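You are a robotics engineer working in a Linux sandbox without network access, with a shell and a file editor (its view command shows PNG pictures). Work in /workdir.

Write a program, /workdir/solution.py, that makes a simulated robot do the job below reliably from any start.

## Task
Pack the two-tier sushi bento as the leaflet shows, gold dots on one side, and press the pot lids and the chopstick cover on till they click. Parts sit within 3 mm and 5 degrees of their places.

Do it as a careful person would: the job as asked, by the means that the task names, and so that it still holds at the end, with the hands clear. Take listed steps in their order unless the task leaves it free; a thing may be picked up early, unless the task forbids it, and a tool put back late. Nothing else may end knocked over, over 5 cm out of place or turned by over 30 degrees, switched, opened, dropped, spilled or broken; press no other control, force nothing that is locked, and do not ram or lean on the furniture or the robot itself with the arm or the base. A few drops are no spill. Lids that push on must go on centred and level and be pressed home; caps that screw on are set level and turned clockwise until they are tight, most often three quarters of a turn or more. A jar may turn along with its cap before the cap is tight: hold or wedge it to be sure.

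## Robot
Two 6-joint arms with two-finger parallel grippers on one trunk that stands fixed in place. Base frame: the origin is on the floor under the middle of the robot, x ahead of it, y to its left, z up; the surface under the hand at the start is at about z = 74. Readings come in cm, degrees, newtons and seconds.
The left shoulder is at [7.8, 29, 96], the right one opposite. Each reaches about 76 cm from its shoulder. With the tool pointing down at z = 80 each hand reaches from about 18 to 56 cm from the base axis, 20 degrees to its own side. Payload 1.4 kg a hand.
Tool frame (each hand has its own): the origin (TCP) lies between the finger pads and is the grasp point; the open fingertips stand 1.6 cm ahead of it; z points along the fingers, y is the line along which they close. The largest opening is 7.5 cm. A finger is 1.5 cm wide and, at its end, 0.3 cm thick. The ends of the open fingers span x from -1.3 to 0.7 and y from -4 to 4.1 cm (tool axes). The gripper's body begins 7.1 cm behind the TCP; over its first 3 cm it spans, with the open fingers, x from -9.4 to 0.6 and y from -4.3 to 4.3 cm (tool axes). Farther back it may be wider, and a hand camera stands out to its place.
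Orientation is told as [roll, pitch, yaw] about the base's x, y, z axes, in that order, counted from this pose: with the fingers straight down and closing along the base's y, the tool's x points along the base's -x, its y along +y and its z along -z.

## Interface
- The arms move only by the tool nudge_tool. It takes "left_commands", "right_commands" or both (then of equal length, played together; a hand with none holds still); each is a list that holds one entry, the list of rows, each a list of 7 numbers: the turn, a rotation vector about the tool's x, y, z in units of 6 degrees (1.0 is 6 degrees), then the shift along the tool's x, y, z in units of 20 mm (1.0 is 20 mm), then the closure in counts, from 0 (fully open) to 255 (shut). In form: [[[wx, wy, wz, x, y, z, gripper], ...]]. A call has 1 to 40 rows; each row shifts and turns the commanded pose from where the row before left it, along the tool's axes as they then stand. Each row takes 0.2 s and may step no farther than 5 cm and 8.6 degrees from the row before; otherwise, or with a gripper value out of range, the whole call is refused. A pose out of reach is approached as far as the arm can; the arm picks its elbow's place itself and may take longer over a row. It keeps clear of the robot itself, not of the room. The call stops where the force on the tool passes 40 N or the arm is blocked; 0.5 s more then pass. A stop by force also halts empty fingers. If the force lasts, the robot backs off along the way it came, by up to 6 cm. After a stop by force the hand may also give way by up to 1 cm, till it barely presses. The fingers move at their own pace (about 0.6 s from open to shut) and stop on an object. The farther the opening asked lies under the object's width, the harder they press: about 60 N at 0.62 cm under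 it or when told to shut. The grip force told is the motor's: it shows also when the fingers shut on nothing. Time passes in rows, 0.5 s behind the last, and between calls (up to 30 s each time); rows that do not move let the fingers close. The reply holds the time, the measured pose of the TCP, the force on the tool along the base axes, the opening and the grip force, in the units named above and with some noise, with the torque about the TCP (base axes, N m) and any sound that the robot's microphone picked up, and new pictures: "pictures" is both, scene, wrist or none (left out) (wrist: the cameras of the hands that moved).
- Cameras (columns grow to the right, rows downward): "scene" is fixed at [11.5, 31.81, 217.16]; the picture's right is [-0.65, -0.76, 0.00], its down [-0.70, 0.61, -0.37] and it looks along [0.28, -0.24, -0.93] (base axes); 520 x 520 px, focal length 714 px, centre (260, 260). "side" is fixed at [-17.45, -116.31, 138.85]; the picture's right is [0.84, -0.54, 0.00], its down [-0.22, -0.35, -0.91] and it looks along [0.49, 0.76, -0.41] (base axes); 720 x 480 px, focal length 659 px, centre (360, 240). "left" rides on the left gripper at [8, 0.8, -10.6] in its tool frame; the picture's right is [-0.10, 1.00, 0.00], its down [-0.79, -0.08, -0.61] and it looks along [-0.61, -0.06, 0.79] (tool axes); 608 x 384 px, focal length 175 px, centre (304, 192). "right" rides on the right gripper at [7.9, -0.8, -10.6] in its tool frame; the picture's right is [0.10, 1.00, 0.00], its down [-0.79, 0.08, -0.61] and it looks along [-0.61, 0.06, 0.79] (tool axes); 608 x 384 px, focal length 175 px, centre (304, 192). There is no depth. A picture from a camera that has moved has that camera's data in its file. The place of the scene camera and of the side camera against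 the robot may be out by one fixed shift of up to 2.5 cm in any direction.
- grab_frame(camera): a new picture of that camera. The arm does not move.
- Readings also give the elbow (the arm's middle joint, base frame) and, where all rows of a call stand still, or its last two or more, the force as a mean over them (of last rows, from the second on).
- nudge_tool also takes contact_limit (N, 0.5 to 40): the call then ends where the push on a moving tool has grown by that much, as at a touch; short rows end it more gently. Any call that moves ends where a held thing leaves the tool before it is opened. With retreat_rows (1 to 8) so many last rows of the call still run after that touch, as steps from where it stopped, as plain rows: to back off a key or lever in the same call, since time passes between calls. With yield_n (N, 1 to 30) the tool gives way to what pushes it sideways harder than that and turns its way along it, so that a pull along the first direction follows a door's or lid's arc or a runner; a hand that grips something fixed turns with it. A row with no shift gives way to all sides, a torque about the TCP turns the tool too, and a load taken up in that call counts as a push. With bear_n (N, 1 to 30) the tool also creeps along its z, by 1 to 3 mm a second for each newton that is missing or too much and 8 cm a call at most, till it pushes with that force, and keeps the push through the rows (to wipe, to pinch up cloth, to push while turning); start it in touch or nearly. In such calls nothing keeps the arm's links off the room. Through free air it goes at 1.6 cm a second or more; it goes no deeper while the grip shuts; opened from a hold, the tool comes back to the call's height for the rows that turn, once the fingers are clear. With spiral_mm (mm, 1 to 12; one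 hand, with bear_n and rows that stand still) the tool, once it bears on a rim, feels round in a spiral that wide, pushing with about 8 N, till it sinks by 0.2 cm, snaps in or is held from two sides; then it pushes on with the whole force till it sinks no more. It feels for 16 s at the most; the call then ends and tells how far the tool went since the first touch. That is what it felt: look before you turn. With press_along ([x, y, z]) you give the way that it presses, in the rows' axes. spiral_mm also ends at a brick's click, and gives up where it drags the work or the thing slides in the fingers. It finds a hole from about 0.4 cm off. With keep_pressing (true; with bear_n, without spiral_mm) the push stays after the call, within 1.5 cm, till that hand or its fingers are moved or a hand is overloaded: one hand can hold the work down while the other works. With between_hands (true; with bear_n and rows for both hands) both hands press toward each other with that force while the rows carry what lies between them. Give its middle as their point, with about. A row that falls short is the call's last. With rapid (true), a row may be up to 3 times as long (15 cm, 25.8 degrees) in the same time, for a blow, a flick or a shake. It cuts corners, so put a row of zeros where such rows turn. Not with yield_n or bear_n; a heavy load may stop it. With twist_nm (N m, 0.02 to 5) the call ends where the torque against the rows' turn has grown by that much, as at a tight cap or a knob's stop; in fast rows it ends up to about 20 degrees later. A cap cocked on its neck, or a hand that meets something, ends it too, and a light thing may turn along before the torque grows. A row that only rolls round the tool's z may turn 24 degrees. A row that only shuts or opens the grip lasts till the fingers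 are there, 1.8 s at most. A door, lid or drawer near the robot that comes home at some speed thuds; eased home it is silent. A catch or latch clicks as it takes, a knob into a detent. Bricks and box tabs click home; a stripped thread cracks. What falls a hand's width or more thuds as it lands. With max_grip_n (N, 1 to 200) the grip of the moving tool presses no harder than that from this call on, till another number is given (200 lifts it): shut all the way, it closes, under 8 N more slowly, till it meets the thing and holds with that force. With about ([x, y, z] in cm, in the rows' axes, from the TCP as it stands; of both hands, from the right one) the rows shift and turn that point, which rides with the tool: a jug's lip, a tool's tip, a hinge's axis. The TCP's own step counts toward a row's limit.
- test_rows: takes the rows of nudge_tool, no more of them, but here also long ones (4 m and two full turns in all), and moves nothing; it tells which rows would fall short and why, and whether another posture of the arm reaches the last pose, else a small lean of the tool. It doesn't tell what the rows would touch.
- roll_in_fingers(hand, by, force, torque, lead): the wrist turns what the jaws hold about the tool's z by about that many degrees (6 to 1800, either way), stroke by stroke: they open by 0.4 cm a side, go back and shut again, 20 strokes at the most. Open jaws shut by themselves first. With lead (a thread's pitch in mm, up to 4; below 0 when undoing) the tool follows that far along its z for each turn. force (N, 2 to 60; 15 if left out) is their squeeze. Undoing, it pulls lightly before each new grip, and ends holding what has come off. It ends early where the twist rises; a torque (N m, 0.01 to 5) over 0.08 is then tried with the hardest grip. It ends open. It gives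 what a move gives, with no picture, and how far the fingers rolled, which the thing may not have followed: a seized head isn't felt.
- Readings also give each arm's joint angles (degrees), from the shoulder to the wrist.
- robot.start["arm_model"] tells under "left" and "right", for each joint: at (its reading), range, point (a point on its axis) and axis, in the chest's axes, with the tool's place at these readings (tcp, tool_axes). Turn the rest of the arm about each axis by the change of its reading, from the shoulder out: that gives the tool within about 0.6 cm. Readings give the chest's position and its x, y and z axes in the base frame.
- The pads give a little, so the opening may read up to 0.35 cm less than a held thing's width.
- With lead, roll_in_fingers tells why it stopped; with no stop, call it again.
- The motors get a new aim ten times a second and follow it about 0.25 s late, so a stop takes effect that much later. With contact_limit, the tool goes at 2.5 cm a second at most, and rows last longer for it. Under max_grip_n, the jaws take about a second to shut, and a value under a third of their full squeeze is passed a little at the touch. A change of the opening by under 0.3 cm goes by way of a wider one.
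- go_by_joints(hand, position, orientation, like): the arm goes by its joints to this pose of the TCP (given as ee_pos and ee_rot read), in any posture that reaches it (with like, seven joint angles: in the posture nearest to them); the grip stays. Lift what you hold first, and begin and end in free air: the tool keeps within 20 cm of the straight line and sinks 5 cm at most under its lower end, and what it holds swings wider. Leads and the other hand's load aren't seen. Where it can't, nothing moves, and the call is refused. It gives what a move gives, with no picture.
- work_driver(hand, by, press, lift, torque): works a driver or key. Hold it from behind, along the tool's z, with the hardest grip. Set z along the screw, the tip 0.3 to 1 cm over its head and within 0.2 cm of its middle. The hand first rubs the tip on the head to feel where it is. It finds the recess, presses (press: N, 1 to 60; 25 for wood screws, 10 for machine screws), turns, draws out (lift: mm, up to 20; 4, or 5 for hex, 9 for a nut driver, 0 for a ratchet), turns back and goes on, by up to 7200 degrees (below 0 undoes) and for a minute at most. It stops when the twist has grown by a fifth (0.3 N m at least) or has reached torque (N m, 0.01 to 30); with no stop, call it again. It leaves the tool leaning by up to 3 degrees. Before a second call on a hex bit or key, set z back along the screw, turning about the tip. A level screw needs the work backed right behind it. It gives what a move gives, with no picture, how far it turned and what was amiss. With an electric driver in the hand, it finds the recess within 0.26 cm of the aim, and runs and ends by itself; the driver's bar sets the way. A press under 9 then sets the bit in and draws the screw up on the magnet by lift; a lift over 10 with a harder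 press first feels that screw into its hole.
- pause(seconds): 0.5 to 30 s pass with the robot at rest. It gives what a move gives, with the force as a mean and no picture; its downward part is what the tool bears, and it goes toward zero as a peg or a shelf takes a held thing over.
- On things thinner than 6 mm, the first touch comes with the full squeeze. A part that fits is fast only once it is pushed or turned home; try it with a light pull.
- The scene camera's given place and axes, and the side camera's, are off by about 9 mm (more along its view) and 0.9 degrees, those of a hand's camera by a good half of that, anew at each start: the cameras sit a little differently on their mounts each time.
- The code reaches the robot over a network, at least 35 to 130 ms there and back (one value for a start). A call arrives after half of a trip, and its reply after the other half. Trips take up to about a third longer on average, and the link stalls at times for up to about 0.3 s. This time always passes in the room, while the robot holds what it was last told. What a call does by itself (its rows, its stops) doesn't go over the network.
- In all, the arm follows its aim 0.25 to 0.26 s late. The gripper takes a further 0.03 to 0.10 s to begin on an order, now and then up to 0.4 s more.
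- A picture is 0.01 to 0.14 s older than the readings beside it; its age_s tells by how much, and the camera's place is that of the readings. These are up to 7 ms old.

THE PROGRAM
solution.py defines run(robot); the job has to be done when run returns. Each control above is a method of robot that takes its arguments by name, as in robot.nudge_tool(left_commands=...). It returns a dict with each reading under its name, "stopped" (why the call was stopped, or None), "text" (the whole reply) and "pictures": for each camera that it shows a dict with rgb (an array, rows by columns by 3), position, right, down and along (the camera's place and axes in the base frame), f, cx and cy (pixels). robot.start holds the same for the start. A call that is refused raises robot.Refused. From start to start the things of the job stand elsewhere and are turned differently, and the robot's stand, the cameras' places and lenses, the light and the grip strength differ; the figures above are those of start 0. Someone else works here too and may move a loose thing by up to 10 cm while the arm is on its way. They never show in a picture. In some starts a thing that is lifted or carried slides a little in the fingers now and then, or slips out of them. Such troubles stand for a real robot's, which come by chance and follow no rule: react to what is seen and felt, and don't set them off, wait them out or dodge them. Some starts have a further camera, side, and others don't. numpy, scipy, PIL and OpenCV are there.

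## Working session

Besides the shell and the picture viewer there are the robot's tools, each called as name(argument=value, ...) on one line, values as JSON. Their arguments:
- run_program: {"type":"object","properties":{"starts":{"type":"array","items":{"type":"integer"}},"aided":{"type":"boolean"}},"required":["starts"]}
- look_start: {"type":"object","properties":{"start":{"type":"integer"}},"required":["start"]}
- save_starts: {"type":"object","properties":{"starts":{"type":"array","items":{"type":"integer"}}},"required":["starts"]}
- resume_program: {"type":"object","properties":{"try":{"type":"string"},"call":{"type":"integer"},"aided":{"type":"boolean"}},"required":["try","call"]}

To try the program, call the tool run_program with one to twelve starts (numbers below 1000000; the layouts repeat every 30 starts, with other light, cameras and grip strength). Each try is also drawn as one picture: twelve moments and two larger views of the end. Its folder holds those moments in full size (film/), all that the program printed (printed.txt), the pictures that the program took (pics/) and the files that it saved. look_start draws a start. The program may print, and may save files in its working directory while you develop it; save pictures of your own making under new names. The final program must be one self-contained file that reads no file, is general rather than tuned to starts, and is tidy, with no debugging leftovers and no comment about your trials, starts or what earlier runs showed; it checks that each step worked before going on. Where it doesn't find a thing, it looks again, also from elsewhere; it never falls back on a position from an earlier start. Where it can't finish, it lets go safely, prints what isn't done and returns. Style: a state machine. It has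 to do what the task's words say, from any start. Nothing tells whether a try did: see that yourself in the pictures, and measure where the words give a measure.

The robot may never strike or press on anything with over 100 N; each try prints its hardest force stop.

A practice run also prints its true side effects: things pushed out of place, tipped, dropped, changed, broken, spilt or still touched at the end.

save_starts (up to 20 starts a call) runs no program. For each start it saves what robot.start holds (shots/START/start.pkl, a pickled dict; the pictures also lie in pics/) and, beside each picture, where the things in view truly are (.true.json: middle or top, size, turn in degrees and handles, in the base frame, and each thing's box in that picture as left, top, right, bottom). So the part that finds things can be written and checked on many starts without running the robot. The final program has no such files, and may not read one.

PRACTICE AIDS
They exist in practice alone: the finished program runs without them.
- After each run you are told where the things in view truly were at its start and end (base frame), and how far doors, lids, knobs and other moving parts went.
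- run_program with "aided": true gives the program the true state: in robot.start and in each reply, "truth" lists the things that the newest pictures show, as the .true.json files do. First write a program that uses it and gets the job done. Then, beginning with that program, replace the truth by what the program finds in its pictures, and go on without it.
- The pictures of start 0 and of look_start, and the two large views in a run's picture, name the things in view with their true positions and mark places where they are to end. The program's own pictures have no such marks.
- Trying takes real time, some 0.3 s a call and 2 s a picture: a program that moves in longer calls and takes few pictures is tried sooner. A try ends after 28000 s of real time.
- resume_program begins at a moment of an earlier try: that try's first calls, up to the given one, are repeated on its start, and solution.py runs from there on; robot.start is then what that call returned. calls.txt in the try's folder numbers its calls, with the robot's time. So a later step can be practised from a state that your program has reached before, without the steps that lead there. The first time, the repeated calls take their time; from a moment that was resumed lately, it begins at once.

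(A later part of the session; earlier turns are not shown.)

```bash
cd /workdir && cat m/b_parts.py m/d_world.py
```

```text
# ---------------------------------------------------------------------------------------- parts

# An outline is a solid whose silhouette shows these colours inside, between two heights; a picture's
# edges may lie off it by about so many pixels. With facing, it shows to that side only.
Outline = namedtuple('Outline', 'solid colours low high bias facing', defaults=(-99, 99, 0.2, None))
# A patch is a piece of a part's ground plan, less a hole, that shows these colours at these
# heights (or, if not wanted, does not).
Patch = namedtuple('Patch', 'colours heights area hole wanted', defaults=(None, True))
# A mark is some points that show these colours, unless the part is turned round; they face this way.
Mark = namedtuple('Mark', 'colours points facing')
# A grip is the point between the fingertips, the heading of the hand (across the line along which
# it closes), the part's width there and how unwelcome the grip is.
Grip = namedtuple('Grip', 'point heading width cost', defaults=(0.0,))


class Kind:
    """What a part looks like and how it is held. Its origin is the middle of its underside; period is
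    the turn that leaves it as it was, 0 for a round part; squeeze is the grip force for it."""

    def __init__(self, name, period, blocks, outlines, patches, grips=(), squeeze=15, mark=None):
        self.name, self.period, self.blocks, self.outlines, self.patches = name, period, blocks, outlines, patches
        self.grips, self.squeeze, self.mark = grips, squeeze, mark
        self.body = Body(blocks)
        self.hull = Body([Solid(self.body.corners)])
        self.plan = self.body.corners[ConvexHull(self.body.corners[:, :2]).vertices, :2]
        self.radius, self.height = norm(self.plan).max(), self.body.high[2]
        self.large = self.radius > 9 and np.ptp(self.plan[:, 1]) > 3
        self.turns = turn('z', np.arange(0, 360, period or 15))


def nearest_turn(period, seat, pose):
    """The seat, turned by whole periods to be as near as may be to the pose."""
    angle = yaw_of(inverse(seat) @ pose)
    return seat @ turn('z', angle - wrap(angle, period) if period else angle)


BLACK, RED, WOOD = ('black', 'glare'), ('red', 'pink'), ('table', 'bamboo', 'rice')
RICE, WRAP = ('rice', 'cream', 'bamboo', 'white'), ('cream', 'rice', 'bamboo', 'carrot', 'avocado')
TIER_PLAN = rounded(rectangle(19.8, 13.3), 0.1, 8)
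WALL, FLOOR, FOOT, TIER_HEIGHT = 0.25, 0.4, 0.6, 4.2
SLOT_X, CELL_X, ROW_Y = 3.25, 6.5, 2.8
PLATE_TOP, CRADLE_BED, CRADLE_Y = 0.9, 1.3, 1.15


def plain(colours, plan, heights):
    """The patches of a part of one colour."""
    return [Patch(colours, heights, plan), Patch(colours, heights, rounded(plan, 1.2), rounded(plan, 0.2), False)]


def tier_kind(name, colours, base, slots):
    top, middle = base + TIER_HEIGHT, base + TIER_HEIGHT / 2 + 0.05
    blocks = [prism(rectangle(20, WALL, y=side * (6.75 - WALL / 2)), base, top) for side in (-1, 1)]
    blocks += [prism(rectangle(WALL, 13.5, x=side * (10 - WALL / 2)), base, top) for side in (-1, 1)]
    blocks.append(prism(rectangle(19.3, 12.8), 0, base + FLOOR))
    blocks += [prism(rectangle(0.9, 0.6, x, y), base, base + 3.2) for x in slots for y in (-6.25, 6.25)]
    side = shift(0, -6.75, middle) @ turn('x', 90)
    outlines = [Outline(prism(TIER_PLAN, base, top), colours, top - 0.1),
                Outline(moved(prism(circle(0.87), 0, 0.06), side), ('gold',), facing=side[:3, 2])]
    if colours is RED:
        outlines.append(Outline(prism(rounded(rectangle(19.5, 13.0), 0.15, 8), base, top), RED, high=base + 0.1, bias=1.0))
    grips = [Grip((x, y, top - 1.0), heading, WALL, 0.08 * x * x)
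             for x in (0, -2, 2, -5, 5, -7, 7) for y in (-6.62, 6.62) for heading in (0, 180)]
    grips += [Grip((x, y, top - 1.0), heading, WALL, 0.5 + 0.08 * y * y)
              for x in (-9.87, 9.87) for y in (0, -2, 2, -4, 4) for heading in (90, 270)]
    dot = Mark(('gold',), place(side, np.c_[circle(0.4, corners=8), np.zeros(8)]), side[:3, 2])
    return Kind(name, 360, blocks, outlines, plain(colours, TIER_PLAN, (base, top)), grips, 45, dot)


def lid_kind():
    plate = prism(TIER_PLAN, FOOT, PLATE_TOP)
    blocks = [plate, prism(rectangle(19.3, 12.8), 0, FOOT)]
    for side in (-1, 1):
        blocks.append(prism(rectangle(0.3, 4.0, x=side * 8.9), PLATE_TOP, 2.5))
        blocks += [prism(rectangle(1.4, width, side * 6.0, y), PLATE_TOP, 2.5)
                   for y, width in ((-1.85, 0.3), (0, 1.2), (1.85, 0.3))]
    grips = [Grip((6.0, 0, 2.2), heading, 4.0) for heading in (0, 180)]
    grips += [Grip((8.9, 0, 2.2), heading, 0.3, 0.5) for heading in (90, 270)]
    return Kind('lid', 180, blocks, [Outline(plate, BLACK, PLATE_TOP - 0.1)], plain(BLACK, TIER_PLAN, (PLATE_TOP,)),
                grips, 45)


def cover_kind():
    plan = rectangle(19, 4.7)
    body = prism(plan, 0, 1.8)
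    grips = [Grip((x, 0, 1.5), 0, 4.7, 0.08 * x * x) for x in (0, -2, 2, -4, 4, -6, 6)]
    outlines = [Outline(body, RED, 1.7), Outline(body, RED, high=0.1, bias=0.7)]
    return Kind('chopstick cover', 180, [body], outlines, plain(RED, plan, (0, 1.8)), grips, 25)


def divider_kind():
    plan = rectangle(12.5, 0.3)
    body = prism(plan, 0, 3.1)
    patches = [Patch(('green',), (1.3, 2.7), plan)]
    grips = [Grip((x, 0, 2.4), 0, 0.3, 0.08 * x * x) for x in (0, -2, 2, -4, 4)]
    return Kind('divider', 180, [body], [Outline(body, ('green',))], patches, grips, 20)


def maki_kind(filling):
    outlines = [Outline(prism(circle(1.71), 2.64, 2.65), RICE), Outline(prism(circle(1.8), 0, 2.6), ('nori',), high=2.4)]
    patches = [Patch((filling,), (2.6,), circle(0.45)), Patch(RICE, (2.6,), circle(1.5), circle(0.95))]
    return Kind(filling + ' maki', 0, [prism(circle(1.8, corners=12), 0, 2.6)], outlines, patches,
                [Grip((0, 0, 1.8), 0, 3.6)], 8)


def roll_kind():
    section = circle(1, corners=16) * [1.7, 1.5]
    levels = [(section * scale, side * y) for side in (-1, 1) for y, scale in ((4.2, 1), (4.5, 0.8))]
    body = moved(layers(*levels), shift(z=1.5) @ turn('x', 90))
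    grips = [Grip((0, y, 1.6), 90, 3.4, 0.15 * y * y) for y in (0, -1.5, 1.5, -3, 3)]
    return Kind('rice paper roll', 180, [body], [Outline(body, WRAP)], plain(WRAP, rectangle(3.0, 8.6), (1.8,)), grips, 8)


def ball_kind():
    corners = [[-1.6, -1.5], [1.6, -1.5], [0, 1.5]]
    plan, face, band = rounded(corners, 0.9), rounded(corners, 0.65), rectangle(1.8, 2.0, y=-1.4)
    body = layers((face, 0), (plan, 0.3), (plan, 2.3), (face, 2.6))
    outlines = [Outline(body, ('rice', 'cream'), 0.5), Outline(prism(band, 2.6, 2.62), ('nori', 'black'))]
    patches = [Patch(RICE, (2.6,), face, rounded(band, 0.2)), Patch(('nori', 'black'), (2.6,), rectangle(1.4, 1.5, y=-1.3))]
    grips = [Grip((0, 0, 1.8), heading, 4.8) for heading in (0, 180)]
    grips += [Grip((side * 0.35, -0.84, 1.8), side * 62 + half, 4.65, 0.5) for side in (-1, 1) for half in (0, 180)]
    return Kind('rice ball', 360, [prism(rounded(corners, 0.9, 8), 0, 2.6)], outlines, patches, grips, 8)


def chopstick_kind():
    plan = np.array([[-8.5, -0.3], [5.6, -0.3], [8.5, -0.13], [8.5, 0.13], [5.6, 0.3], [-8.5, 0.3]])
    grips = [Grip((x - 0.5, 0, 0.95), heading, 0.6, 0.08 * x * x) for x in (0, -2, 2) for heading in (0, 180)]
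    butt = Mark(WOOD, np.array([[x, y, 0.6] for x in (-8.1, -7.8) for y in (-0.24, 0.24)]), UP)
    return Kind('chopstick', 360, [prism(plan, 0, 0.6)], [Outline(prism(plan, 0.59, 0.6), WOOD)],
                plain(WOOD, plan, (0.6,)), grips, 20, butt)


def pot_kind(name, side, top):
    """The sauce is glossy, so that its colour is sure only from above."""
    plan = circle(1.68)
    outlines = [Outline(prism(plan, 0, 2.2), side, high=2.1), Outline(prism(circle(1.64), 2.18, 2.19), (), bias=0.4)]
    return Kind(name, 0, [prism(circle(1.68, corners=12), 0, 2.2)], outlines, plain(top, plan, (2.2,)),
                [Grip((0, 0, 1.9), 0, 3.36)])


def pot_lid_kind():
    plan = circle(1.95)
    return Kind('pot lid', 0, [prism(circle(1.95, corners=12), 0, 1.1)], [Outline(prism(plan, 0, 1.1), ('white',), 0.5)],
                plain(('white',), plan, (1.1,)), [Grip((0, 0, 1.3), 0, 3.9)])


def leaflet_kind():
    """The leaflet leans back on a prop; only its margins are plain white."""
    def strip(colours, length, width, x, up, wanted=True):
        return Patch(colours, (max(up, 0) * 0.866,), rectangle(length, width, x, up * 0.5 - 7.5), None, wanted)

    body = Solid(np.array([[x, y, z] for x in (-21.3, 21.3) for y, z in ((-7.5, 0), (7.5, 26.5), (9, 0))]))
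    patches = [strip(('white',), 41, 0.5, 0, up) for up in (0.8, 29.2)] + [strip(('white',), 41, 1.0, 0, -2.5, False)]
    patches += [strip(('white',), 1.5, 2.0, x, 4, False) for x in (-23, 23)]
    return Kind('leaflet', 360, [body], [], patches)


BLACK_TIER = tier_kind('black tier', BLACK, 0, (-SLOT_X, SLOT_X))
RED_TIER = tier_kind('red tier', RED, FOOT, (SLOT_X,))
LID, COVER, DIVIDER, CHOPSTICK, LEAFLET = lid_kind(), cover_kind(), divider_kind(), chopstick_kind(), leaflet_kind()
MAKI = {filling: maki_kind(filling) for filling in ('carrot', 'avocado', 'cabbage')}
ROLL, BALL, POT_LID = roll_kind(), ball_kind(), pot_lid_kind()
CHILLI_POT = pot_kind('chilli pot', ('chilli',), RED + ('chilli',))
PEANUT_POT = pot_kind('peanut pot', ('gold',), ('gold',))


# ------------------------------------------------------------------------------------- the hand

WIDEST, PINCH = 7.5, 0.6
# The edges of a finger as its camera sees them, with y counted outward from the gripping face.
FINGER_BACK = np.array([[0.6, 0.26, 1.62], [0.61, 0.75, -1.19], [0.62, 2.2, -4.66]])
FINGER_FACE = np.array([[0.05, 0.02, 1.52], [-0.52, 0.04, 1.52], [-1.75, 0.02, 0.08], [-4.48, 0.21, -2.88]])


@lru_cache(maxsize=None)
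def hand_body(opening):
    """The fingers, the gripper, the wrist and the camera, in the tool's frame."""
    sections = [(-0.55, 0.27, 1.6), (-2.9, 0.75, -1.2), (-6.0, 2.2, -4.7), (-8.0, 2.6, -7.0)]
    blocks = []
    for side in (-1, 1):
        levels = [(rectangle(0.6 - x, thick, (0.6 + x) / 2, side * (opening + thick) / 2), z) for x, thick, z in sections]
        blocks += [layers(*levels[:2]), layers(*levels[1:])]
    half = max(4.3, opening / 2 + 2.6)
    blocks += [box((-9.4, 0.9), (-half, half), (-10.1, -6.9)), prism(circle(3.5, -4.4, corners=6), -17, -10),
               prism(circle(6.5, -4.4, corners=6), -27, -16),
               layers((rectangle(1.6, 4.0, 8.4), -9.9), (rectangle(3.6, 4.0, 8.8), -11.3), (rectangle(11, 4.0, 4.5), -13.6))]
    return Body(blocks)


# ------------------------------------------------------------------------------ the world model

def frame(node):
    return node.world() if node else np.eye(4)


class Node:
    """Something with an uncertain pose in the frame of its parent."""

    def __init__(self, model, parent, pose, sigma):
        self.model, self.parent, self.pose = model, parent, pose
        self.span = model.add(self, sigma)

    def world(self):
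        return frame(self.parent) @ self.pose

    def jacobian(self):
        """The step, in the world's axes, that each unknown of the model gives this node."""
        result = self.parent.jacobian() if self.parent else np.zeros((6, len(self.model.covariance)))
        result[:, self.span] += self.own_jacobian()
        return result

    def own_jacobian(self):
        return adjoint(self.world())

    def correct(self, change):
        self.pose = self.pose @ pose_of(change)

    def put(self, parent, pose, sigma):
        """Forgets what was known, and takes this pose in the world, fixed to this parent."""
        self.parent = parent
        self.pose = inverse(frame(parent)) @ pose
        self.model.forget(self.span, sigma)


class Part(Node):
    def __init__(self, model, kind, pose, sigma):
        super().__init__(model, None, pose, sigma)
        self.kind, self.facing = kind, 0.0
        model.parts.append(self)

    def __str__(self):
        return self.kind.name

    def base(self):
        """The lowest part of the stack that it belongs to."""
        return self.parent.base() if isinstance(self.parent, Part) else self

    def family(self):
        """The part with all that rides on it."""
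        return [self] + [each for part in self.model.parts if part.parent is self for each in part.family()]

    def spin(self, degrees):
        """Turns its own axes about their z."""
        self.pose = self.pose @ turn('z', degrees)
        change, covariance = adjoint(turn('z', -degrees)), self.model.covariance
        covariance[self.span] = change @ covariance[self.span]
        covariance[:, self.span] = covariance[:, self.span] @ change.T


class Tool(Node):
    """A hand's true pose. Its joints are off by a fixed amount, by sag and by their play, yet the
    fingertips are read nearly right in the middle of the arm's range."""

    OFFSET = [0.1, 1, 1, 3.5, 3, 5]
    SAG = [0.4, 0.4, 0.4, 0.4]
    PLAY = [0.3, 0.15, 0.15, 0.2, 0.2, 0.3]

    def __init__(self, model, foot):
        stand = Node(model, None, shift(*foot, SHOULDER_HEIGHT), spread(1.5, 0.7, 0.8, 1.2))
        super().__init__(model, stand, np.eye(4), self.OFFSET + self.SAG + self.PLAY)
        self.foot, self.errors = foot, np.zeros(self.span.stop - self.span.start)
        self.reading = self.angles = self.twists = None
        self.read(shift(foot[0] + 35, foot[1], TABLE + 6) @ DOWN)
        model.absorb(self, None, Fit(np.zeros(6), np.diag([10.0] * 3 + [0.0] * 3), 0, 0))

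    def mixing(self, q):
        """How the errors add up at the joints."""
        forearm, hand = np.sin(np.cumsum(q[1:4])[1:] * DEG)
        levers = [np.sin(q[1] * DEG) + forearm - 1.4, 2 * (forearm - 0.9), 2 * hand, 2 * np.sin(q[4] * DEG)]
        return np.c_[np.eye(6), np.eye(6)[:, 1:5] * levers, np.eye(6)]

    def read(self, pose):
        """Takes a new reading; the joints that have moved lie anywhere in their play again."""
        angles = backward(self.foot, pose)
        travel = np.full(6, 99.0) if self.angles is None else np.abs(angles - self.angles)
        kept = np.exp(-travel / 1.0 - travel.max() / 10)
        self.errors[-6:] *= kept
        self.model.fade(slice(self.span.stop - 6, self.span.stop), kept, self.PLAY)
        self.reading, self.angles = pose, angles
        self.correct(0.0)

    def correct(self, change):
        self.errors += change
        true, twists = forward((0, 0), self.angles + self.mixing(self.angles) @ self.errors)
        lower = shift(z=-SHOULDER_HEIGHT)
        self.pose = lower @ true @ inverse(forward(self.foot, self.angles)[0]) @ self.reading
        self.twists = adjoint(lower) @ twists @ self.mixing(self.angles) * DEG

    def own_jacobian(self):
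        return adjoint(self.parent.world()) @ self.twists

    def angles_for(self, poses):
        """About what the joints read with the tool truly at these poses."""
        return backward((0, 0), shift(z=SHOULDER_HEIGHT) @ inverse(self.parent.world()) @ poses) - self.errors[:6]

    def reading_for(self, pose):
        angles = self.angles_for(pose)
        return forward(self.foot, angles - self.mixing(angles)[:, 6:] @ self.errors[6:])[0]

    def pose_at(self, angles):
        true = forward((0, 0), angles + self.mixing(angles) @ self.errors)[0]
        return self.parent.world() @ shift(z=-SHOULDER_HEIGHT) @ true


class Model:
    """All nodes with their joint covariance: a Kalman filter over poses."""

    def __init__(self):
        self.nodes, self.parts = [], []
        self.covariance = np.zeros((0, 0))

    def add(self, node, sigma):
        span = slice(len(self.covariance), len(self.covariance) + len(sigma))
        self.covariance = np.pad(self.covariance, (0, len(sigma)))
        self.nodes.append(node)
        self.forget(span, sigma)
        return span

    def fade(self, span, kept, sigma):
        self.covariance[span] *= kept[:, None]
        self.covariance[:, span] *= kept
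        self.covariance[span, span] += np.diag((1 - kept ** 2) * np.square(sigma))

    def forget(self, span, sigma):
        self.fade(span, np.zeros(len(sigma)), sigma)

    def hand_over(self, node, parent):
        """Fixes a node to another parent, keeping what is known of its pose."""
        pose, jacobian, _ = self.relation(node, parent)
        self.covariance[node.span] = jacobian @ self.covariance
        self.covariance[:, node.span] = self.covariance @ jacobian.T
        node.parent, node.pose = parent, pose

    def loosen(self, node, sigma):
        self.covariance[node.span, node.span] += np.diag(np.square(sigma))

    def relation(self, node, other):
        """The node's pose in the other's frame, its jacobian in the node's axes and its covariance."""
        pose = node.world()
        jacobian = adjoint(inverse(pose)) @ (node.jacobian() - (other.jacobian() if other else 0))
        return inverse(frame(other)) @ pose, jacobian, jacobian @ self.covariance @ jacobian.T + 1e-9 * np.eye(6)

    def absorb(self, node, other, fit):
        """Corrects all nodes by a fit of this node in the other's frame."""
        relative, jacobian, prior = self.relation(node, other)
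        gain = self.covariance @ jacobian.T @ np.linalg.inv(prior)
        target = relative @ pose_of(fit.step)
        for _ in range(2):
            change = gain @ step_of(inverse(node.world()) @ frame(other) @ target)
            for each in self.nodes:
                if change[each.span].any():
                    each.correct(change[each.span])
        self.covariance -= gain @ (prior - np.linalg.inv(np.linalg.inv(prior) + fit.information)) @ gain.T
        self.covariance = (self.covariance + self.covariance.T) / 2

    def visible(self, part, eye, points, poses=None):
        """Which points of a part's outline can be told from the eye: no part is in front of them,
        and no large one of the same colours behind. poses holds parts that are taken to lie elsewhere."""
        free = np.ones(len(points), bool)
        middle, rays = points.mean(0), (points - eye) / norm(points - eye)[:, None]
        size, sight = norm(points - middle).max(), (middle - eye) / norm(middle - eye)
        for other in self.parts:
            pose = poses[other] if poses and other in poses else other.world()
            if other is part or norm(np.cross(pose[:3, 3] - eye, sight)) > size + other.kind.radius + other.kind.height:
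                continue
            alike = (part.kind.large and other.kind.large and other.parent is None and other.family() == [other]
                     and other.kind.patches[0].colours == part.kind.patches[0].colours)
            local = place(inverse(pose), np.vstack([eye, points + rays * (30 if alike else -0.4)]))
            for block in other.kind.blocks:
                free &= ~block.hides(local[0], local[1:], 0.12)
        return free

    def fit(self, view, camera, part, members, start, reaches):
        """Fits the outlines of some parts that move as one with this part."""
        relative, _, prior = self.relation(part, camera)
        view.pose = camera.world()
        inner = {each: inverse(part.world()) @ each.world() for each in members + part.family()}

        def contours(pose):
            poses = {each: view.pose @ pose @ inner[each] for each in inner}
            for member in members:
                for outline in member.kind.outlines:
                    points, along = outline_points(view, outline, pose @ inner[member])
                    if len(points) > 2:
                        free = self.visible(member, view.pose[:3, 3], place(poses[member], points), poses)
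                        if free.any():
                            yield outline, place(inner[member], points[free]), along[free] @ inner[member][:3, :3].T

        return fit_outlines(view, contours, relative, prior, start, reaches)

    def lay_flat(self, part, host, seat):
        """Takes it as known that a part rests level at the height of this seat."""
        step = step_of(inverse(part.world()) @ nearest_turn(0, frame(host) @ seat, part.world()))
        information = np.diag([0, 0, 0.03 ** -2, (0.5 * DEG) ** -2, (0.5 * DEG) ** -2, 0])
        prior = self.relation(part, host)[2]
        step = np.linalg.solve(np.linalg.inv(prior) + information, information @ step)
        self.absorb(part, host, Fit(step, information, 0, 0))


# ------------------------------------------------------------------------------------ the hands

def finger_edges(width):
    """Points on the edges of both fingers in the tool's frame, and the way along them."""
    points, along = [], []
    for side in (-1, 1):
        for line, sense in ((FINGER_BACK, -side), (FINGER_FACE, side)):
            line = (line + [0, width / 2, 0]) * [1, side, 1]
            for a, b in zip(line, line[1:]):
                count = max(3, int(norm(b - a) / 0.15))
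                points += [a + (b - a) * (k + 0.5) / count for k in range(count)]
                along += [(b - a) * sense] * count
    return np.array(points), np.array(along)


def hide_gripper(view, tool, width):
    """Marks the gripper in a hand camera's view; tool is the tool's pose in the camera's frame."""
    mirror = -np.sign(inverse(tool)[1, 3])
    for side in (-1, 1):
        finger = np.vstack([FINGER_BACK, FINGER_FACE, [[0.6, 2.6, -7], [-7, 0.4, -5.5], [-7, 2.6, -7]]])
        for piece in ([0, 1, 3, 4, 5], [1, 2, 5, 6, 7, 8, 9]):
            view.cover(place(tool, (finger[piece] + [0, width / 2, 0]) * [1, side, 1]), 2)
    view.cover(place(tool, np.array([[0.7, mirror * (y - width / 2), z] for y in (-2.6, 3.6) for z in (-5.6, -8)])), 2)
    view.cover(place(tool, np.array([[0.7, y, z] for y in (-4.6, 4.6) for z in (-6.9, -13)])), 2)


def fit_fingers(model, pictures, gain, camera, width):
    """Finds a hand camera's mount from the fingers, which stay sharp in the mean of its pictures."""
    view = View(dict(pictures[0], rgb=np.mean([picture['rgb'] for picture in pictures], 0)), gain, camera.world())
    light = np.log(cv2.GaussianBlur(view.rgb.mean(2), (0, 0), 1.2) + 15)
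    view.maps['finger',] = np.clip((cv2.dilate(light, np.ones((9, 9), np.uint8)) - light) * 5, 0, 1)
    relative, _, prior = model.relation(camera.parent, camera)
    points, along = finger_edges(width)
    seen = place(relative, points[::3])
    normals = np.cross(seen, along[::3] @ relative[:3, :3].T)[:, :2]
    normals *= 3 / norm(normals)[:, None]
    shifts = np.mgrid[-1.2:1.21:0.12, -1.2:1.21:0.12, -2.2:2.21:0.2].reshape(3, -1).T
    pixels = view.pixels(seen + shifts[:, None])
    contrast = np.clip(sample(light, pixels + normals) - sample(light, pixels - normals), -0.3, 0.3).mean(1)
    start = np.r_[shifts[contrast.argmax()] @ relative[:3, :3], 0, 0, 0]
    fit = fit_outlines(view, lambda pose: [(Outline(None, ('finger',)), points, along)], relative, prior, start, (4, 3, 2, 2))
    if fit.share > 0.5:
        model.absorb(camera.parent, camera, fit)
    return fit.share > 0.5
```

```bash
cd /workdir && cat dev.py rp.py x_skip.py st.py; ls; ls runs | tail -20
```

```text
# ---- development only
import pickle, time, os
np.set_printoptions(suppress=True, linewidth=220, precision=2)
DEV = dict(n=0, calls=0, file=None, replies=[], t0=time.time(), snap=True, truth={})
def log(*a):
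    if DEV['file'] is None: DEV['file'] = open('log.txt', 'w')
    print('%4d' % DEV['calls'], *a, file=DEV['file'], flush=True)
TNAME = {'black tier': 'black bento tier', 'red tier': 'red bento tier', 'divider': 'bento divider', 'lid': 'bento lid', 'chilli pot': 'chilli sauce pot', 'peanut pot': 'peanut sauce pot'}
def true_pose(p):
    c = [t for t in DEV['truth'] if t['name'] == TNAME.get(p.kind.name, p.kind.name)]
    if not c: return None
    m = place(p.world(), np.array([[0, 0, p.kind.height / 2]]))[0]
    t = min(c, key=lambda t: norm(np.array(t['centre']) - m))
    return t, m
def compare(space, wanted):
    if not DEV['truth']: return
    e = []
    for p in wanted:
        r = true_pose(p)
        if r: e.append((p, r[1] - r[0]['centre'], wrap(yaw_of(p.world()) - r[0]['yaw'], p.kind.period or 1e-6), lean_of(p.world()), r[0]['tilt']))
    for p, d, y, l, t in e: log('    TRUTH', p, d, 'yaw %.1f lean %.1f/%d' % (y, l, t), *(['rel', d - e[1][1]] if len(e) > 1 and p is e[0][0] else []))
def snap(space, view, camera, wanted, results):
    DEV['n'] += 1
    log('  snap', DEV['n'], [str(p) for p in wanted], results)
    compare(space, wanted)
    if not DEV['snap']: return
    s = 2; model = space.model; view.pose = camera.world()
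    im = cv2.resize((255 * (np.clip(view.rgb, 0, 255) / 255) ** .8).astype(np.uint8), None, fx=s, fy=s, interpolation=cv2.INTER_CUBIC)
    for p in model.parts:
        rel = inverse(view.pose) @ p.world()
        if view.focal < 400 and norm(rel[:3, 3]) > 45: continue
        for o in p.kind.outlines or [Outline(p.kind.blocks[0], ())]:
            P, A = outline_points(view, o, rel)
            if len(P) < 3: continue
            P = P[model.visible(p, view.pose[:3, 3], place(p.world(), P))]; X = place(rel, P)
            for u in np.clip((view.pixels(X[X[:, 2] > 2]) + .5) * s - .5, -9999, 9999): cv2.circle(im, (int(u[0] * 16), int(u[1] * 16)), 8, (0, 255, 255), -1, cv2.LINE_AA, 4)
    cv2.putText(im, '%d c%d %s %s' % (DEV['n'], DEV['calls'], [str(p) for p in wanted], results), (4, 24), 0, .8, (255, 255, 0), 2)
    cv2.imwrite('s%03d.jpg' % DEV['n'], im[..., ::-1], [cv2.IMWRITE_JPEG_QUALITY, 82])
class Recorder:
    def __init__(s, robot): s.robot = robot; s.Refused = robot.Refused; s.start = robot.start; s.keep('start', {}, robot.start)
    def keep(s, name, args, o):
        o['call'] = DEV['calls']
        for p in (o.get('pictures') or {}).values(): p['call'] = DEV['calls']
        DEV['replies'].append((name, args, dict(o, pictures={c: dict(p, rgb=None) for c, p in (o.get('pictures') or {}).items()})))
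        if o.get('truth'): DEV['truth'] = o['truth']['things'] if isinstance(o['truth'], dict) else o['truth']
        extra = [l for l in o['text'].split('\n') if l.split(':')[0] not in o and 'joints allow' not in l and 'pics/' not in l and 'picture' not in l[:30]] if name != 'start' else []
        odd = {k: v for k, v in o.items() if k not in s.start and k not in ('truth', 'taken', 'call', 'stops so far') and 'mean force' not in k and 'joints allow' not in k}
        if extra or o['stopped'] or odd: log('REPLY', o['stopped'], extra, odd)
    def __getattr__(s, name):
        def call(**args):
            DEV['calls'] += 1; o = getattr(s.robot, name)(**args); s.keep(name, args, o); return o
        return call
import sys, types, traceback, io
KINDS = {k.name: k for k in [BLACK_TIER, RED_TIER, LID, COVER, DIVIDER, CHOPSTICK, LEAFLET, ROLL, BALL, CHILLI_POT, PEANUT_POT, POT_LID, *MAKI.values()]}
class Keeper(pickle.Pickler):
    def persistent_id(s, o):
        if isinstance(o, Kind): return 'K' + o.name
        if isinstance(o, Recorder): return 'R'
        if isinstance(o, type) and globals().get(o.__name__) is o and o.__module__ == Part.__module__: return 'C' + o.__name__
class Loader(pickle.Unpickler):
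    def persistent_load(s, i): return KINDS[i[1:]] if i[0] == 'K' else DEV['robot'] if i == 'R' else globals()[i[1:]]
View.__getstate__ = lambda s: dict(s.__dict__, maps={})
Workspace.__getstate__ = lambda s: dict(s.__dict__, recent=[], scene=None)
Arm.__getstate__ = lambda s: dict(s.__dict__, reply=dict(s.reply, pictures=None))
def checkpoint(job, state):
    log('STATE', state.name, len(job.placed), job.part, 'real %.0f' % (time.time() - DEV['t0']))
    if state.name != 'SURVEY':
        with open('k%04d_%s.pkl' % (DEV['calls'], state.name), 'wb') as f: Keeper(f).dump((job, state.name, DEV['calls']))
    return hook(job, state) if 'hook' in globals() else state
DEV['events'] = []; DEV['parts'] = []
def coded(o):
    if isinstance(o, Part): return ('P', [n for n in o.model.nodes if isinstance(n, Part)].index(o))
    if isinstance(o, Arm): return ('A', o.side)
    if isinstance(o, Kind): return ('K', o.name)
    if isinstance(o, (Hit, Grasp)): return (type(o).__name__, tuple(o))
    if isinstance(o, dict): return ('pic' if 'rgb' in o else 'reply', o['call'])
    if isinstance(o, (list, tuple)): return ('L', [coded(x) for x in o])
    return ('V', o)
def recorded(name):
    f = getattr(Workspace, name)
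    def g(s, *a):
        DEV['events'].append((DEV['calls'], name, [coded(x) for x in a])); return f(s, *a)
    setattr(Workspace, name, g)
for name in ('observe', 'learn', 'add', 'register', 'lose', 'take_hold', 'let_go'): recorded(name)
_run = run
def run(robot):
    DEV['robot'] = rec = Recorder(robot)
    try:
        if 'RESUME' in globals():
            job, name, DEV['calls'] = Loader(open(RESUME, 'rb')).load()
            job.space.scene = View(dict(rgb=np.zeros((520, 520, 3)), f=700, cx=260, cy=260), 1, np.eye(4))
            job.run(State[name])
        else: _run(rec)
    except Exception:
        log(traceback.format_exc()); print('CRASH', traceback.format_exc()[-200:])
    finally:
        log('real time', time.time() - DEV['t0'], 'cpu', time.process_time())
        if DEV['snap'] is True: pickle.dump(DEV['replies'], open('replies.pkl', 'wb')); pickle.dump(DEV['events'], open('events.pkl', 'wb'))
"""replay: python3 rp.py RUN [upto]"""
import glob,sys,os,pickle,numpy as np
from PIL import Image
src=''.join(open(f).read() for f in sorted(glob.glob('/workdir/m/*.py')))+'\n'+open('/workdir/dev.py').read()
exec(compile(src,'all','exec'))
def recording(run):
    d='/workdir/runs/'+run; L=pickle.load(open(d+'/replies.pkl','rb')); E=pickle.load(open(d+'/events.pkl','rb'))
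    files={c:sorted(glob.glob(f'{d}/pics/*_{c}.png')) for c in('scene','left','right','side')}
    R={}
    for n,a,o in L:
        R[o['call']]=o
        for c,p in o['pictures'].items(): p['file']=files[c].pop(0)
    return R,E
def loaded(p):
    return dict(p,rgb=np.array(Image.open(p['file']))[...,:3])
def replay(run,upto=99999,snaps=False,each=None):
    R,E=recording(run); out='/tmp/rp/'+run; os.makedirs(out,exist_ok=True); os.chdir(out)
    for f in glob.glob('s*.jpg'): os.remove(f)
    DEV.update(n=0,calls=0,file=open('log.txt','w'),snap=snaps,truth={})
    class Rb: start=dict(R[0],pictures={c:loaded(p) for c,p in R[0]['pictures'].items()})
    sp=Workspace(Rb); now=0; arms={a.side:a for a in sp.arms}
    def dec(t):
        k,v=t
        if k=='P': return [n for n in sp.model.nodes if isinstance(n,Part)][v]
        if k=='A': return arms[v]
        if k=='K': return KINDS[v]
        if k=='L': return [dec(x) for x in v]
        if k=='pic': return loaded(next(iter(R[v]['pictures'].values())))
        if k=='reply': return R[v]
        if k=='V': return v
        return globals()[k](*v)
    A={o['call']:a for n,a,o in pickle.load(open(f'/workdir/runs/{run}/replies.pkl','rb'))}
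    for call,name,args in E:
        if call>upto: break
        while now<call:
            now+=1; o=R[now]
            for s in arms:
                if s+'_commands' in A[now]: arms[s].take(o)
            if o.get('truth'): DEV['truth']=o['truth']['things'] if isinstance(o['truth'],dict) else o['truth']
            if 'scene' in o['pictures']: sp.scene=View(loaded(o['pictures']['scene']),sp.overhead_gain,sp.overhead.world())
        DEV['calls']=call; a=[dec(x) for x in args]
        if each: each(sp,call,name,a,'before')
        try: r=getattr(sp,name)(*a)
        except Trouble as t: log('TROUBLE',t); r=None
        if each: each(sp,call,name,a,r)
    os.chdir('/workdir'); return sp
if __name__=='__main__': replay(sys.argv[1],int(sys.argv[2]) if sys.argv[2:] else 99999,1)


def hook(job, state):
    if state.name == 'CHOOSE' and not any(job.placed):
        for i in range(8): job.placed[i] = True
    if state.name == 'FINISH' and not all(job.placed) and not any(a.held for a in job.space.arms) and not job.step.kind.large:
        log('SKIP', job.step.kind.name); job.placed[job.index] = job.part or True
        return State.CHOOSE
    return state
import sys,glob,re
for d in sorted(glob.glob('/workdir/runs/%s*'%sys.argv[1]),key=lambda d:int(d.split('start')[1])):
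    out=[]
    for l in open(d+'/log.txt'):
        c,_,l=l.strip().partition(' ')
        if l.startswith('move'): w=l.split(' [')[0].split(); out.append('%s:%s%s'%(c,w[1][:4]+('' if w[2] in('left','right') else w[2][:2]),'>'if w[-1]=='None' else '')+('L' if ' left ' in l else ''))
        elif l.startswith('TROUBLE'): out.append('[%s %s]'%(c,l[8:]))
        elif l.startswith('REPLY'): out.append('{%s %s}'%(c,l[6:][:int(sys.argv[2]) if sys.argv[2:] else 60]))
        elif l.startswith('  seated?') and out: out[-1]+='.'
        elif l.startswith('Traceback'): out.append('CRASH')
        elif l.startswith('real time'): out.append('END %s %.0fs'%(c,float(l.split()[2])))
    print(d.split('_')[1],' '.join(out))
acc.py
bak
build.py
col1.py
col2.py
crop.py
dev.py
e1.py
e2.py
e3.py
ed.py
feas.py
feas2.py
fing.py
fit0.py
fit1.py
fit2.py
hand1.py
hyst.py
kin0.py
kin1.py
kin2.py
kin3.py
leaf.py
leaf2.py
leaf3.py
leaf4.py
leaf5.py
leaf6.py
leaf7.py
leaf8.py
lg.py
lib.py
m
meas0.py
meas1.py
meas1b.py
meas2.py
meas3.py
meas4.py
meas5.py
meas6.py
pics
q1.py
q2.py
q3.py
q4.py
q5.py
q6.py
q7.py
rep.py
rp.py
runs
sc1.py
shots
solution.py
src
st.py
start0
sv.py
t1.py
tl.py
util.py
v
x_skip.py
013_start10
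013_start3
014_start10
014_start19
014_start3
015_start10
015_start19
015_start3
016_start0
016_start10
016_start19
016_start3
016_start5
016_start6
017_start0
017_start10
017_start19
017_start3
017_start5
017_start6
```

```bash
cd /workdir && cat m/c_vision.py; cat src/exlib.py | head -60; cat ed.py lg.py
```

```text
# -------------------------------------------------------------------------------------- colours

# For each colour, in a picture balanced to white paper and to the table's brightness: the mean and
# the spread of log brightness, of log red over green and of log green over blue, and how common it is.
COLOURS = {
    'table': (4.65, 0.22, 0.23, 0.35, 0.05, 0.06, 30),
    'sheen': (4.88, 0.12, 0.10, 0.13, 0.04, 0.05, 3),
    'black': (3.60, 0.02, -0.01, 0.45, 0.05, 0.05, 5),
    'glare': (4.50, 0.0, -0.01, 0.35, 0.035, 0.035, 1),
    'red': (4.70, 0.98, 0.12, 0.35, 0.20, 0.09, 4),
    'chilli': (4.80, 1.10, 0.32, 0.30, 0.10, 0.05, 1.5),
    'pink': (5.00, 0.52, 0.03, 0.25, 0.16, 0.05, 0.5),
    'green': (4.35, -0.27, 0.78, 0.35, 0.09, 0.17, 1),
    'nori': (3.78, -0.01, 0.18, 0.30, 0.08, 0.09, 0.5),
    'rice': (5.18, 0.10, 0.23, 0.16, 0.045, 0.06, 1),
    'cream': (5.25, 0.02, 0.11, 0.20, 0.04, 0.04, 1),
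    'white': (5.22, 0.0, 0.0, 0.24, 0.025, 0.025, 5),
    'gold': (4.85, 0.27, 0.92, 0.35, 0.09, 0.22, 0.5),
    'bamboo': (5.15, 0.19, 0.33, 0.20, 0.045, 0.07, 1),
    'carrot': (5.28, 0.50, 0.70, 0.17, 0.12, 0.20, 0.3),
    'avocado': (5.13, -0.21, 0.72, 0.16, 0.08, 0.22, 0.3),
    'cabbage': (5.15, 0.95, -0.66, 0.18, 0.30, 0.24, 0.3),
}
TABLE_LEVEL, SHADES = 85.0, 64


def tones(rgb):
    logs = np.log(rgb + 10.0)
    return np.stack([logs.max(-1), logs[..., 0] - logs[..., 1], logs[..., 1] - logs[..., 2]], -1)


def colour_tables():
    """For each cell of a grid over the square roots of r, g and b: how likely each colour is, and how
    well the cell fits each colour if that may lie in shade."""
    levels = ((np.arange(SHADES) + 0.5) * 18 / SHADES) ** 2
    grid = tones(np.stack(np.meshgrid(levels, levels, levels, indexing='ij'), -1).reshape(-1, 3))
    odds, fits = {}, {}
    for name, (*mean, light, red, blue, share) in COLOURS.items():
        sigma = np.array([light, red, blue])
        odds[name] = share / sigma.prod() * (1 + (((grid - mean) / sigma) ** 2).sum(1) / 8) ** -5.5
        shade = np.clip(grid[:, :1] - mean[0], -1.1, 0)
        shaded = tones(np.maximum(np.exp(mean[0] - np.array([0, mean[1], mean[1] + mean[2]])
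                                         - max(0, -mean[1], -mean[1] - mean[2])) - 10, 0) * np.exp(1.1 * shade))
        fits[name] = np.exp(-(((grid - shaded) / (sigma + [0, 0.03, 0.03])) ** 2).sum(1) / 6).astype(np.float32)
    total = sum(odds.values()) + 0.5
    return {name: (value / total).astype(np.float32) for name, value in odds.items()}, fits


COLOUR_ODDS, COLOUR_FITS = colour_tables()


def colour_gain(pictures):
    """The gains that make a camera show white things grey and the table at its usual brightness."""
    pixels = np.vstack([cv2.blur(picture['rgb'], (3, 3))[::3, ::3].reshape(-1, 3) for picture in pictures])
    pixels = pixels[pixels.max(1) < 245].astype(np.float32)
    cast, bins = np.log((pixels[:, :2] + 1) / (pixels[:, 1:] + 1)), np.arange(-0.12, 0.2, 0.005)
    counts = np.histogram2d(*cast.T, bins, weights=pixels[:, 1] ** 4)[0]
    red, blue = bins[list(np.unravel_index(cv2.GaussianBlur(counts, (0, 0), 2).argmax(), counts.shape))] + 0.0025
    gain = np.exp([-red, 0, blue])
    table = np.abs(tones(pixels * gain)[:, 1:] - COLOURS['table'][1:3]).max(1) < 0.06
    return (gain * TABLE_LEVEL / np.median(pixels[table & (pixels[:, 1] > 30), 1])).astype(np.float32)


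def balanced(rgb, gain):
    """The picture with these gains; a channel that is overexposed is at least as bright as the others."""
    result = rgb.astype(np.float32) * gain
    return np.where(rgb > 248, result.max(2, keepdims=True), result)


def sample(image, pixels, outside=0.0):
    pixels = np.clip(pixels, -1000, 5000).astype(np.float32)
    return cv2.remap(image, pixels[..., 0], pixels[..., 1], cv2.INTER_LINEAR, borderValue=outside)


class View:
    """A picture. pose is where its camera was; clear is 1 where the gripper is not in the way."""

    def __init__(self, picture, gain, pose):
        self.rgb = cv2.GaussianBlur(balanced(picture['rgb'], gain), (0, 0), 0.5)
        self.focal = picture['f']
        self.centre = np.array([picture['cx'], picture['cy']]) - 0.5
        self.pose = pose
        self.clear = np.zeros(self.rgb.shape[:2], np.float32)
        self.clear[2:-2, 2:-2] = 1
        shade = np.minimum(np.sqrt(self.rgb) * (SHADES / 18), SHADES - 1).astype(np.int32)
        self.cell = (shade[..., 0] * SHADES + shade[..., 1]) * SHADES + shade[..., 2]
        self.maps = {}

    def shows(self, colours):
        """How likely each pixel is to have one of the colours."""
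        if colours not in self.maps:
            self.maps[colours] = sum(COLOUR_ODDS[name][self.cell] for name in colours)
            if colours == WOOD:
                self.maps[colours] *= self.stands_out()
        return self.maps[colours]

    def may_show(self, colours):
        """Like shows, but also for the colours in shade."""
        if ('shaded', colours) not in self.maps:
            fits = [0.6 * COLOUR_FITS[name][self.cell] for name in colours if name in COLOUR_FITS]
            self.maps['shaded', colours] = np.max(fits + [self.shows(colours)], 0)
        return self.maps['shaded', colours]

    def stands_out(self):
        """How much yellower and lighter than its surroundings a narrow thing is at each pixel."""
        light = np.log(np.clip(self.rgb @ np.float32([0.5, 1, -0.5]), 0, None) + 10)
        size = 27 if self.focal < 400 else 11
        return np.clip(cv2.morphologyEx(light, cv2.MORPH_TOPHAT, np.ones((size, size), np.uint8)) * 5 - 0.5, 0, 1)

    def pixels(self, points):
        """The pixels of points given in the camera's frame."""
        return points[..., :2] / np.maximum(points[..., 2:], 1e-3) * self.focal + self.centre

    def project(self, points):
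        return self.pixels(place(inverse(self.pose), points))

    def without(self, parts):
        """The view with these parts hidden."""
        view = copy.copy(self)
        view.clear = self.clear.copy()
        for part in parts:
            points = place(inverse(self.pose) @ part.world(), part.kind.body.corners)
            if points[:, 2].max() > 2:
                view.cover(np.c_[points[:, :2], np.maximum(points[:, 2], 1)], 0)
        return view

    def cover(self, points, grow):
        """Marks the hull of these points, given in the camera's frame, as hidden."""
        hull = cv2.convexHull(np.clip(self.pixels(points), -3000, 3000).round().astype(np.int32))
        cv2.fillConvexPoly(self.clear, hull, 0)
        cv2.polylines(self.clear, [hull], True, 0, 2 * grow + 1)


# ------------------------------------------------------------------------------ fitting outlines

Fit = namedtuple('Fit', 'step information seen share')
EDGE_NOISE = 0.6


def outline_points(view, outline, relative):
    """Points along a silhouette, a few pixels apart, and for each the way along it, outside on its right."""
    eye = inverse(relative)[:3, 3]
    edges = outline.solid.silhouette(eye)
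    height = edges[:, :, 2].mean(1)
    sight = eye - outline.solid.centre
    faces = outline.facing is None or sight @ outline.facing > 0.2 * norm(sight)
    edges = edges[(height >= outline.low) & (height <= outline.high) & faces]
    start, along = edges[:, 0], edges[:, 1] - edges[:, 0]
    across = np.cross(start - eye, along)
    spans = norm(across) / (norm(start - eye) * norm(start + along - eye)) * view.focal
    marks = np.r_[0, np.cumsum(spans)]
    at = np.arange(1.0, marks[-1], max(2.5, marks[-1] / 160))
    k = np.searchsorted(marks, at) - 1
    side = np.sign(((start - outline.solid.centre) * across).sum(1))
    return start[k] + along[k] * ((at - marks[k]) / spans[k])[:, None], along[k] * side[k, None]


def find_edges(view, colours, pixels, normals, reach):
    """Along each normal, how far off the colours end, and how sure that is. With no colours, any edge will do."""
    offsets = np.arange(-reach - 2.5, reach + 2.6, 0.5)
    lines = pixels[:, None] + normals[:, None] * offsets[:, None]
    rgb = sample(view.rgb, lines)
    change = rgb[:, 7:-3] - rgb[:, 3:-7]
    if colours in (BLACK, RED):
        change -= 0.75 * change.mean(2, keepdims=True)
    slope, offsets = norm(change), offsets[5:-5]
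    peak = slope >= cv2.dilate(slope, np.ones((1, 3), np.uint8))
    sure = peak * slope / (slope + 10)
    if colours:
        inside, outside = (cv2.blur(sample(image, lines), (3, 1)) for image in (view.may_show(colours), view.shows(colours)))
        sure *= np.clip(1.5 * inside[:, 1:-9], 0, 1) * (1 - 0.8 * outside[:, 9:-1])
    sure *= cv2.erode(sample(view.clear, lines), np.ones((1, 7), np.uint8))[:, 5:-5] > 0.99
    best = (sure * np.exp(-0.5 * (offsets / reach) ** 2)).argmax(1)
    rows = np.arange(len(best))
    weight = np.clip(slope - 0.6 * slope[rows, best, None], 0, None) + 1e-6
    weight *= np.abs(offsets - offsets[best, None]) <= 1.5
    return (weight * offsets).sum(1) / weight.sum(1), np.clip(3 * sure[rows, best] - 0.3, 0, 1)


def pixel_jacobian(view, relative, points, normals):
    """How far each point moves along its normal for a step of the part in its own axes."""
    seen = place(relative, points)
    gradient = np.c_[normals, -(normals * seen[:, :2]).sum(1) / seen[:, 2]] * view.focal / seen[:, 2:]
    gradient = gradient @ relative[:3, :3]
    return np.c_[gradient, np.cross(points, gradient)]


def fit_outlines(view, contours, relative, prior, start, reaches):
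    """Moves a part, from relative @ pose_of(start) in the camera's frame, till its outlines lie on the
    picture's edges. contours(pose) gives each visible outline with its points and directions;
    prior is the covariance of the step. The edges of one outline may share a small bias."""
    step, stiffness = start, np.linalg.inv(prior)
    for reach in reaches:
        pose, found = relative @ pose_of(step), []
        for outline, points, along in contours(pose):
            pixels = view.pixels(place(pose, points))
            keep = (place(pose, points)[:, 2] > 2) & (sample(view.clear, pixels[None])[0] > 0.99)
            if keep.sum() < 3:
                continue
            points, pixels = points[keep], pixels[keep]
            normals = np.cross(place(pose, points), along[keep] @ pose[:3, :3].T)[:, :2]
            normals /= norm(normals)[:, None]
            offset, sure = find_edges(view, outline.colours, pixels, normals, reach)
            angle = np.arctan2(normals[:, 1], normals[:, 0])[:, None]
            bias = np.c_[np.cos(angle * [0, 1, 2]), np.sin(angle * [1, 2])] * outline.bias
            found.append((points, normals, pixels + normals * offset[:, None], sure, bias))
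        if not found:
            return Fit(step, np.zeros((6, 6)), 0, 0.0)
        for scale in (reach / 2, reach / 3, reach / 4):
            pose = relative @ pose_of(step)
            information, pull, hits = np.zeros((6, 6)), np.zeros(6), []
            for points, normals, targets, sure, bias in found:
                miss = ((targets - view.pixels(place(pose, points))) * normals).sum(1)
                weight = sure / (1 + (miss / max(scale, 0.7)) ** 2) ** 2 / EDGE_NOISE ** 2
                columns = np.c_[pixel_jacobian(view, pose, points, normals), miss]
                shared = (bias.T * weight) @ columns
                sums = (columns.T * weight) @ columns - shared.T @ np.linalg.solve(
                    (bias.T * weight) @ bias + np.eye(5), shared)
                information += sums[:6, :6]
                pull += sums[:6, 6]
                hits.append(sure * (np.abs(miss) < 1 + bias[0, 0]))
            step = step_of(pose_of(step) @ pose_of(np.linalg.solve(information + stiffness, pull - stiffness @ step)))
    hits = np.concatenate(hits)
    return Fit(step, information, len(hits), hits.mean())


# ------------------------------------------------------------------------------ searching the table

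Hit = namedtuple('Hit', 'score x y yaw')


def ground_map(views, colours, heights, xs, ys):
    """For a grid over the table, how much each cell shows the colours at all these heights, and
    whether it was seen; the views count the more the finer they are."""
    total, weights = 0.0, 1e-9
    for view in views:
        member, weight = 1.0, 1.0
        for z in heights:
            origin = place(inverse(view.pose), np.array([[0, 0, z]]))[0].astype(np.float32)
            axes = view.pose[:3, :3].astype(np.float32)
            points = origin + xs[None, :, None] * axes[0] + ys[:, None, None] * axes[1]
            pixels = view.pixels(points)
            member = np.minimum(member, sample(view.shows(colours), pixels))
            weight = np.minimum(weight, sample(view.clear, pixels))
        weight = weight * view.focal ** 2 * (view.pose[2, 3] - z) / norm(points) ** 3
        total, weights = total + member * weight, weights + weight
    seen = np.minimum(weights / 8, 1)
    return (total / weights * seen).astype(np.float32), seen.astype(np.float32)


def stencil(patch, yaw, cell, half):
    """A patch, turned, as a filter on the grid."""
    mask = np.zeros((2 * half + 1, 2 * half + 1), np.uint8).repeat(4, 0).repeat(4, 1)
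    for polygon, value in ((patch.area, 255), (patch.hole, 0)):
        if polygon is not None:
            corners = (polygon @ turn('z', yaw)[:2, :2].T / cell + half) * 4 + 1.5
            cv2.fillPoly(mask, [(corners * 16).round().astype(np.int32)], value, shift=4)
    mask = cv2.resize(mask.astype(np.float32), None, fx=0.25, fy=0.25, interpolation=cv2.INTER_AREA)
    return mask / mask.sum()


def search(views, kind, floor, low, high, yaws=None, count=1):
    """The best places for a part that stands at this height with its middle between low and high."""
    size = max(norm(patch.area).max() for patch in kind.patches)
    cell = 0.45 if size > 10 else 0.22
    half = math.ceil(size / cell) + 1
    xs, ys = (np.arange(a - half * cell, b + (half + 1) * cell, cell, np.float32) for a, b in zip(low, high))
    maps = [ground_map(views, patch.colours, [floor + z for z in patch.heights], xs, ys) for patch in kind.patches]
    if yaws is None:
        yaws = np.arange(0, kind.period or 1, 50 / size)
    best, best_yaw = 0.0, 0.0
    for yaw in yaws:
        score = 1.0
        for patch, (member, seen) in zip(kind.patches, maps):
            mask = stencil(patch, yaw, cell, half)
            member, seen = (cv2.matchTemplate(image, mask, cv2.TM_CCORR) for image in (member, seen))
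            score = score * (member if patch.wanted else seen - member) / np.maximum(seen, 0.6)
        best, best_yaw = np.maximum(score, best), np.where(score > best, yaw, best_yaw)
    hits = []
    for _ in range(count):
        row, column = np.unravel_index(best.argmax(), best.shape)
        hits.append(Hit(float(best[row, column]), float(xs[column + half]), float(ys[row + half]), best_yaw[row, column]))
        taken = rounded(kind.plan, 1.0) @ turn('z', hits[-1].yaw)[:2, :2].T / cell + (column, row)
        cv2.fillPoly(best, [taken.round().astype(np.int32)], 0)
    return hits
import numpy as np, pickle, math
from scipy.spatial.transform import Rotation as Rot
np.set_printoptions(suppress=True,linewidth=250)
DOWN=np.diag([-1.,1.,-1.])
def rot(axis,deg):
    return Rot.from_euler(axis,deg,degrees=True).as_matrix()
def pose_R(rpy):
    return Rot.from_euler('xyz',rpy,degrees=True).as_matrix()@DOWN
def tool(yaw=0,tilt=0,spin=0):
    return rot('z',yaw)@rot('y',-tilt)@rot('z',spin)@DOWN
BASE={'left':np.array([6.,30.]),'right':np.array([6.,-30.])}
WR=np.array([4.4,0,16.64])
def cyl(side,p,R):
    W=np.asarray(p)-R@WR
    d=W[:2]-BASE[side]; az=math.degrees(math.atan2(d[1],d[0])); r=np.hypot(*d)
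    L=rot('z',-az)@R
    z=L[:,2]; lat=math.degrees(math.asin(np.clip(z[1],-1,1))); ph=math.degrees(math.atan2(z[0],-z[2]))
    M=(rot('y',-ph)@rot('x',lat)).T@L@DOWN
    return np.array([az,r,W[2],ph,lat,math.degrees(math.atan2(M[1,0],M[0,0]))])
def uncyl(side,c):
    az,r,z,ph,lat,spin=c
    R=rot('z',az)@rot('y',-ph)@rot('x',lat)@rot('z',spin)@DOWN
    W=np.array([BASE[side][0]+r*math.cos(math.radians(az)),BASE[side][1]+r*math.sin(math.radians(az)),z])
    return W+R@WR,R
def ik(side,p,R):
    az,r,z,ph,lat,spin=cyl(side,p,R)
    r4=r-7.39*math.sin(math.radians(ph))-2; h4=z+7.39*math.cos(math.radians(ph))-96
    D=math.hypot(r4,h4); a,b=26.4,25.224
    e=math.acos(np.clip((D*D-a*a-b*b)/(2*a*b),-1,1))
    q3=math.degrees(e)+13.76
    q2=math.degrees(math.atan2(r4,h4)-math.atan2(b*math.sin(e),a+b*math.cos(e)))
    s=-1 if side=='left' else 1
    return np.array([s*az,q2,q3,180-ph-q2-q3,90-s*lat,-s*spin]),D
def ok(side,p,R):
    q,D=ik(side,p,R)
    return D<51.4 and abs(q[3])<86.5 and abs(q[5])<116 and q[2]<170 and q[1]<116
def azim(h,p): return math.degrees(math.atan2(p[1]-BASE[h][1],p[0]-BASE[h][0]))
def reach(h,p,yaw=None,tilt=0):
    az=azim(h,p)
    for t in range(tilt,90,2):
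        R=tool(az,t,0 if yaw is None else yaw-az)
        if ok(h,p,R): return R
    print('NO REACH',p,yaw); return None
class Ex:
    def __init__(s,robot):
        s.r=robot; s.log=[]; s.last=robot.start
        s.cmd={h:(np.array(robot.start[h+'_ee_pos'],float),pose_R(robot.start[h+'_ee_rot'])) for h in BASE}
        s.g={h:0 for h in BASE}
        s.rec('start',robot.start)
    def rec(s,tag,o,**k):
        s.last=o
        s.log.append(dict(tag=tag,o=o,cmd={h:(c[0].copy(),c[1].copy()) for h,c in s.cmd.items()},**k))
    def meas(s,h):
        return np.array(s.last[h+'_ee_pos'],float),pose_R(s.last[h+'_ee_rot'])
    def path(s,h,p1,R1,step,astep,arc):
        p,R=s.cmd[h]; p1=np.array(p1,float)
        if arc:
            c0,c1=cyl(h,p,R),cyl(h,p1,R1)
            P=[uncyl(h,c0+(c1-c0)*t) for t in np.linspace(0,1,21)]
            n=max(1,math.ceil(20*max(max(np.linalg.norm(a[0]-b[0])/step,np.degrees(Rot.from_matrix(a[1].T@b[1]).magnitude())/astep) for a,b in zip(P,P[1:]))))
def sub(f,*pairs):
    p='/workdir/m/'+f if '/' not in f else f; s=open(p).read()
    for a,b in zip(pairs[::2],pairs[1::2]):
        assert s.count(a)==1,(f,s.count(a),a[:80]); s=s.replace(a,b)
    open(p,'w').write(s)
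def between(f,a,b,new):
    p='/workdir/m/'+f; s=open(p).read(); assert s.count(a)==1,(f,a); i=s.index(a); j=s.index(b,i+1) if b else len(s); open(p,'w').write(s[:i]+new+s[j:])
"""python3 lg.py RUN from to [all]: the log between two calls, without the matches of bystanders"""
import sys,re
run,a,b=sys.argv[1],int(sys.argv[2]),int(sys.argv[3])
f=(f'/tmp/rp/{run[1:]}' if run[0]=='r' else f'/workdir/runs/{run}')+'/log.txt'
for l in open(f):
    m=re.match(r' *(\d+) ',l)
    if m and a<=int(m[1])<=b:
        if not sys.argv[4:] and (' match ' in l or 'settle' in l): continue
        if ' 0 0.00 chi 0' in l: continue
        print(re.sub(r' +',' ',l.rstrip())[:170])
```

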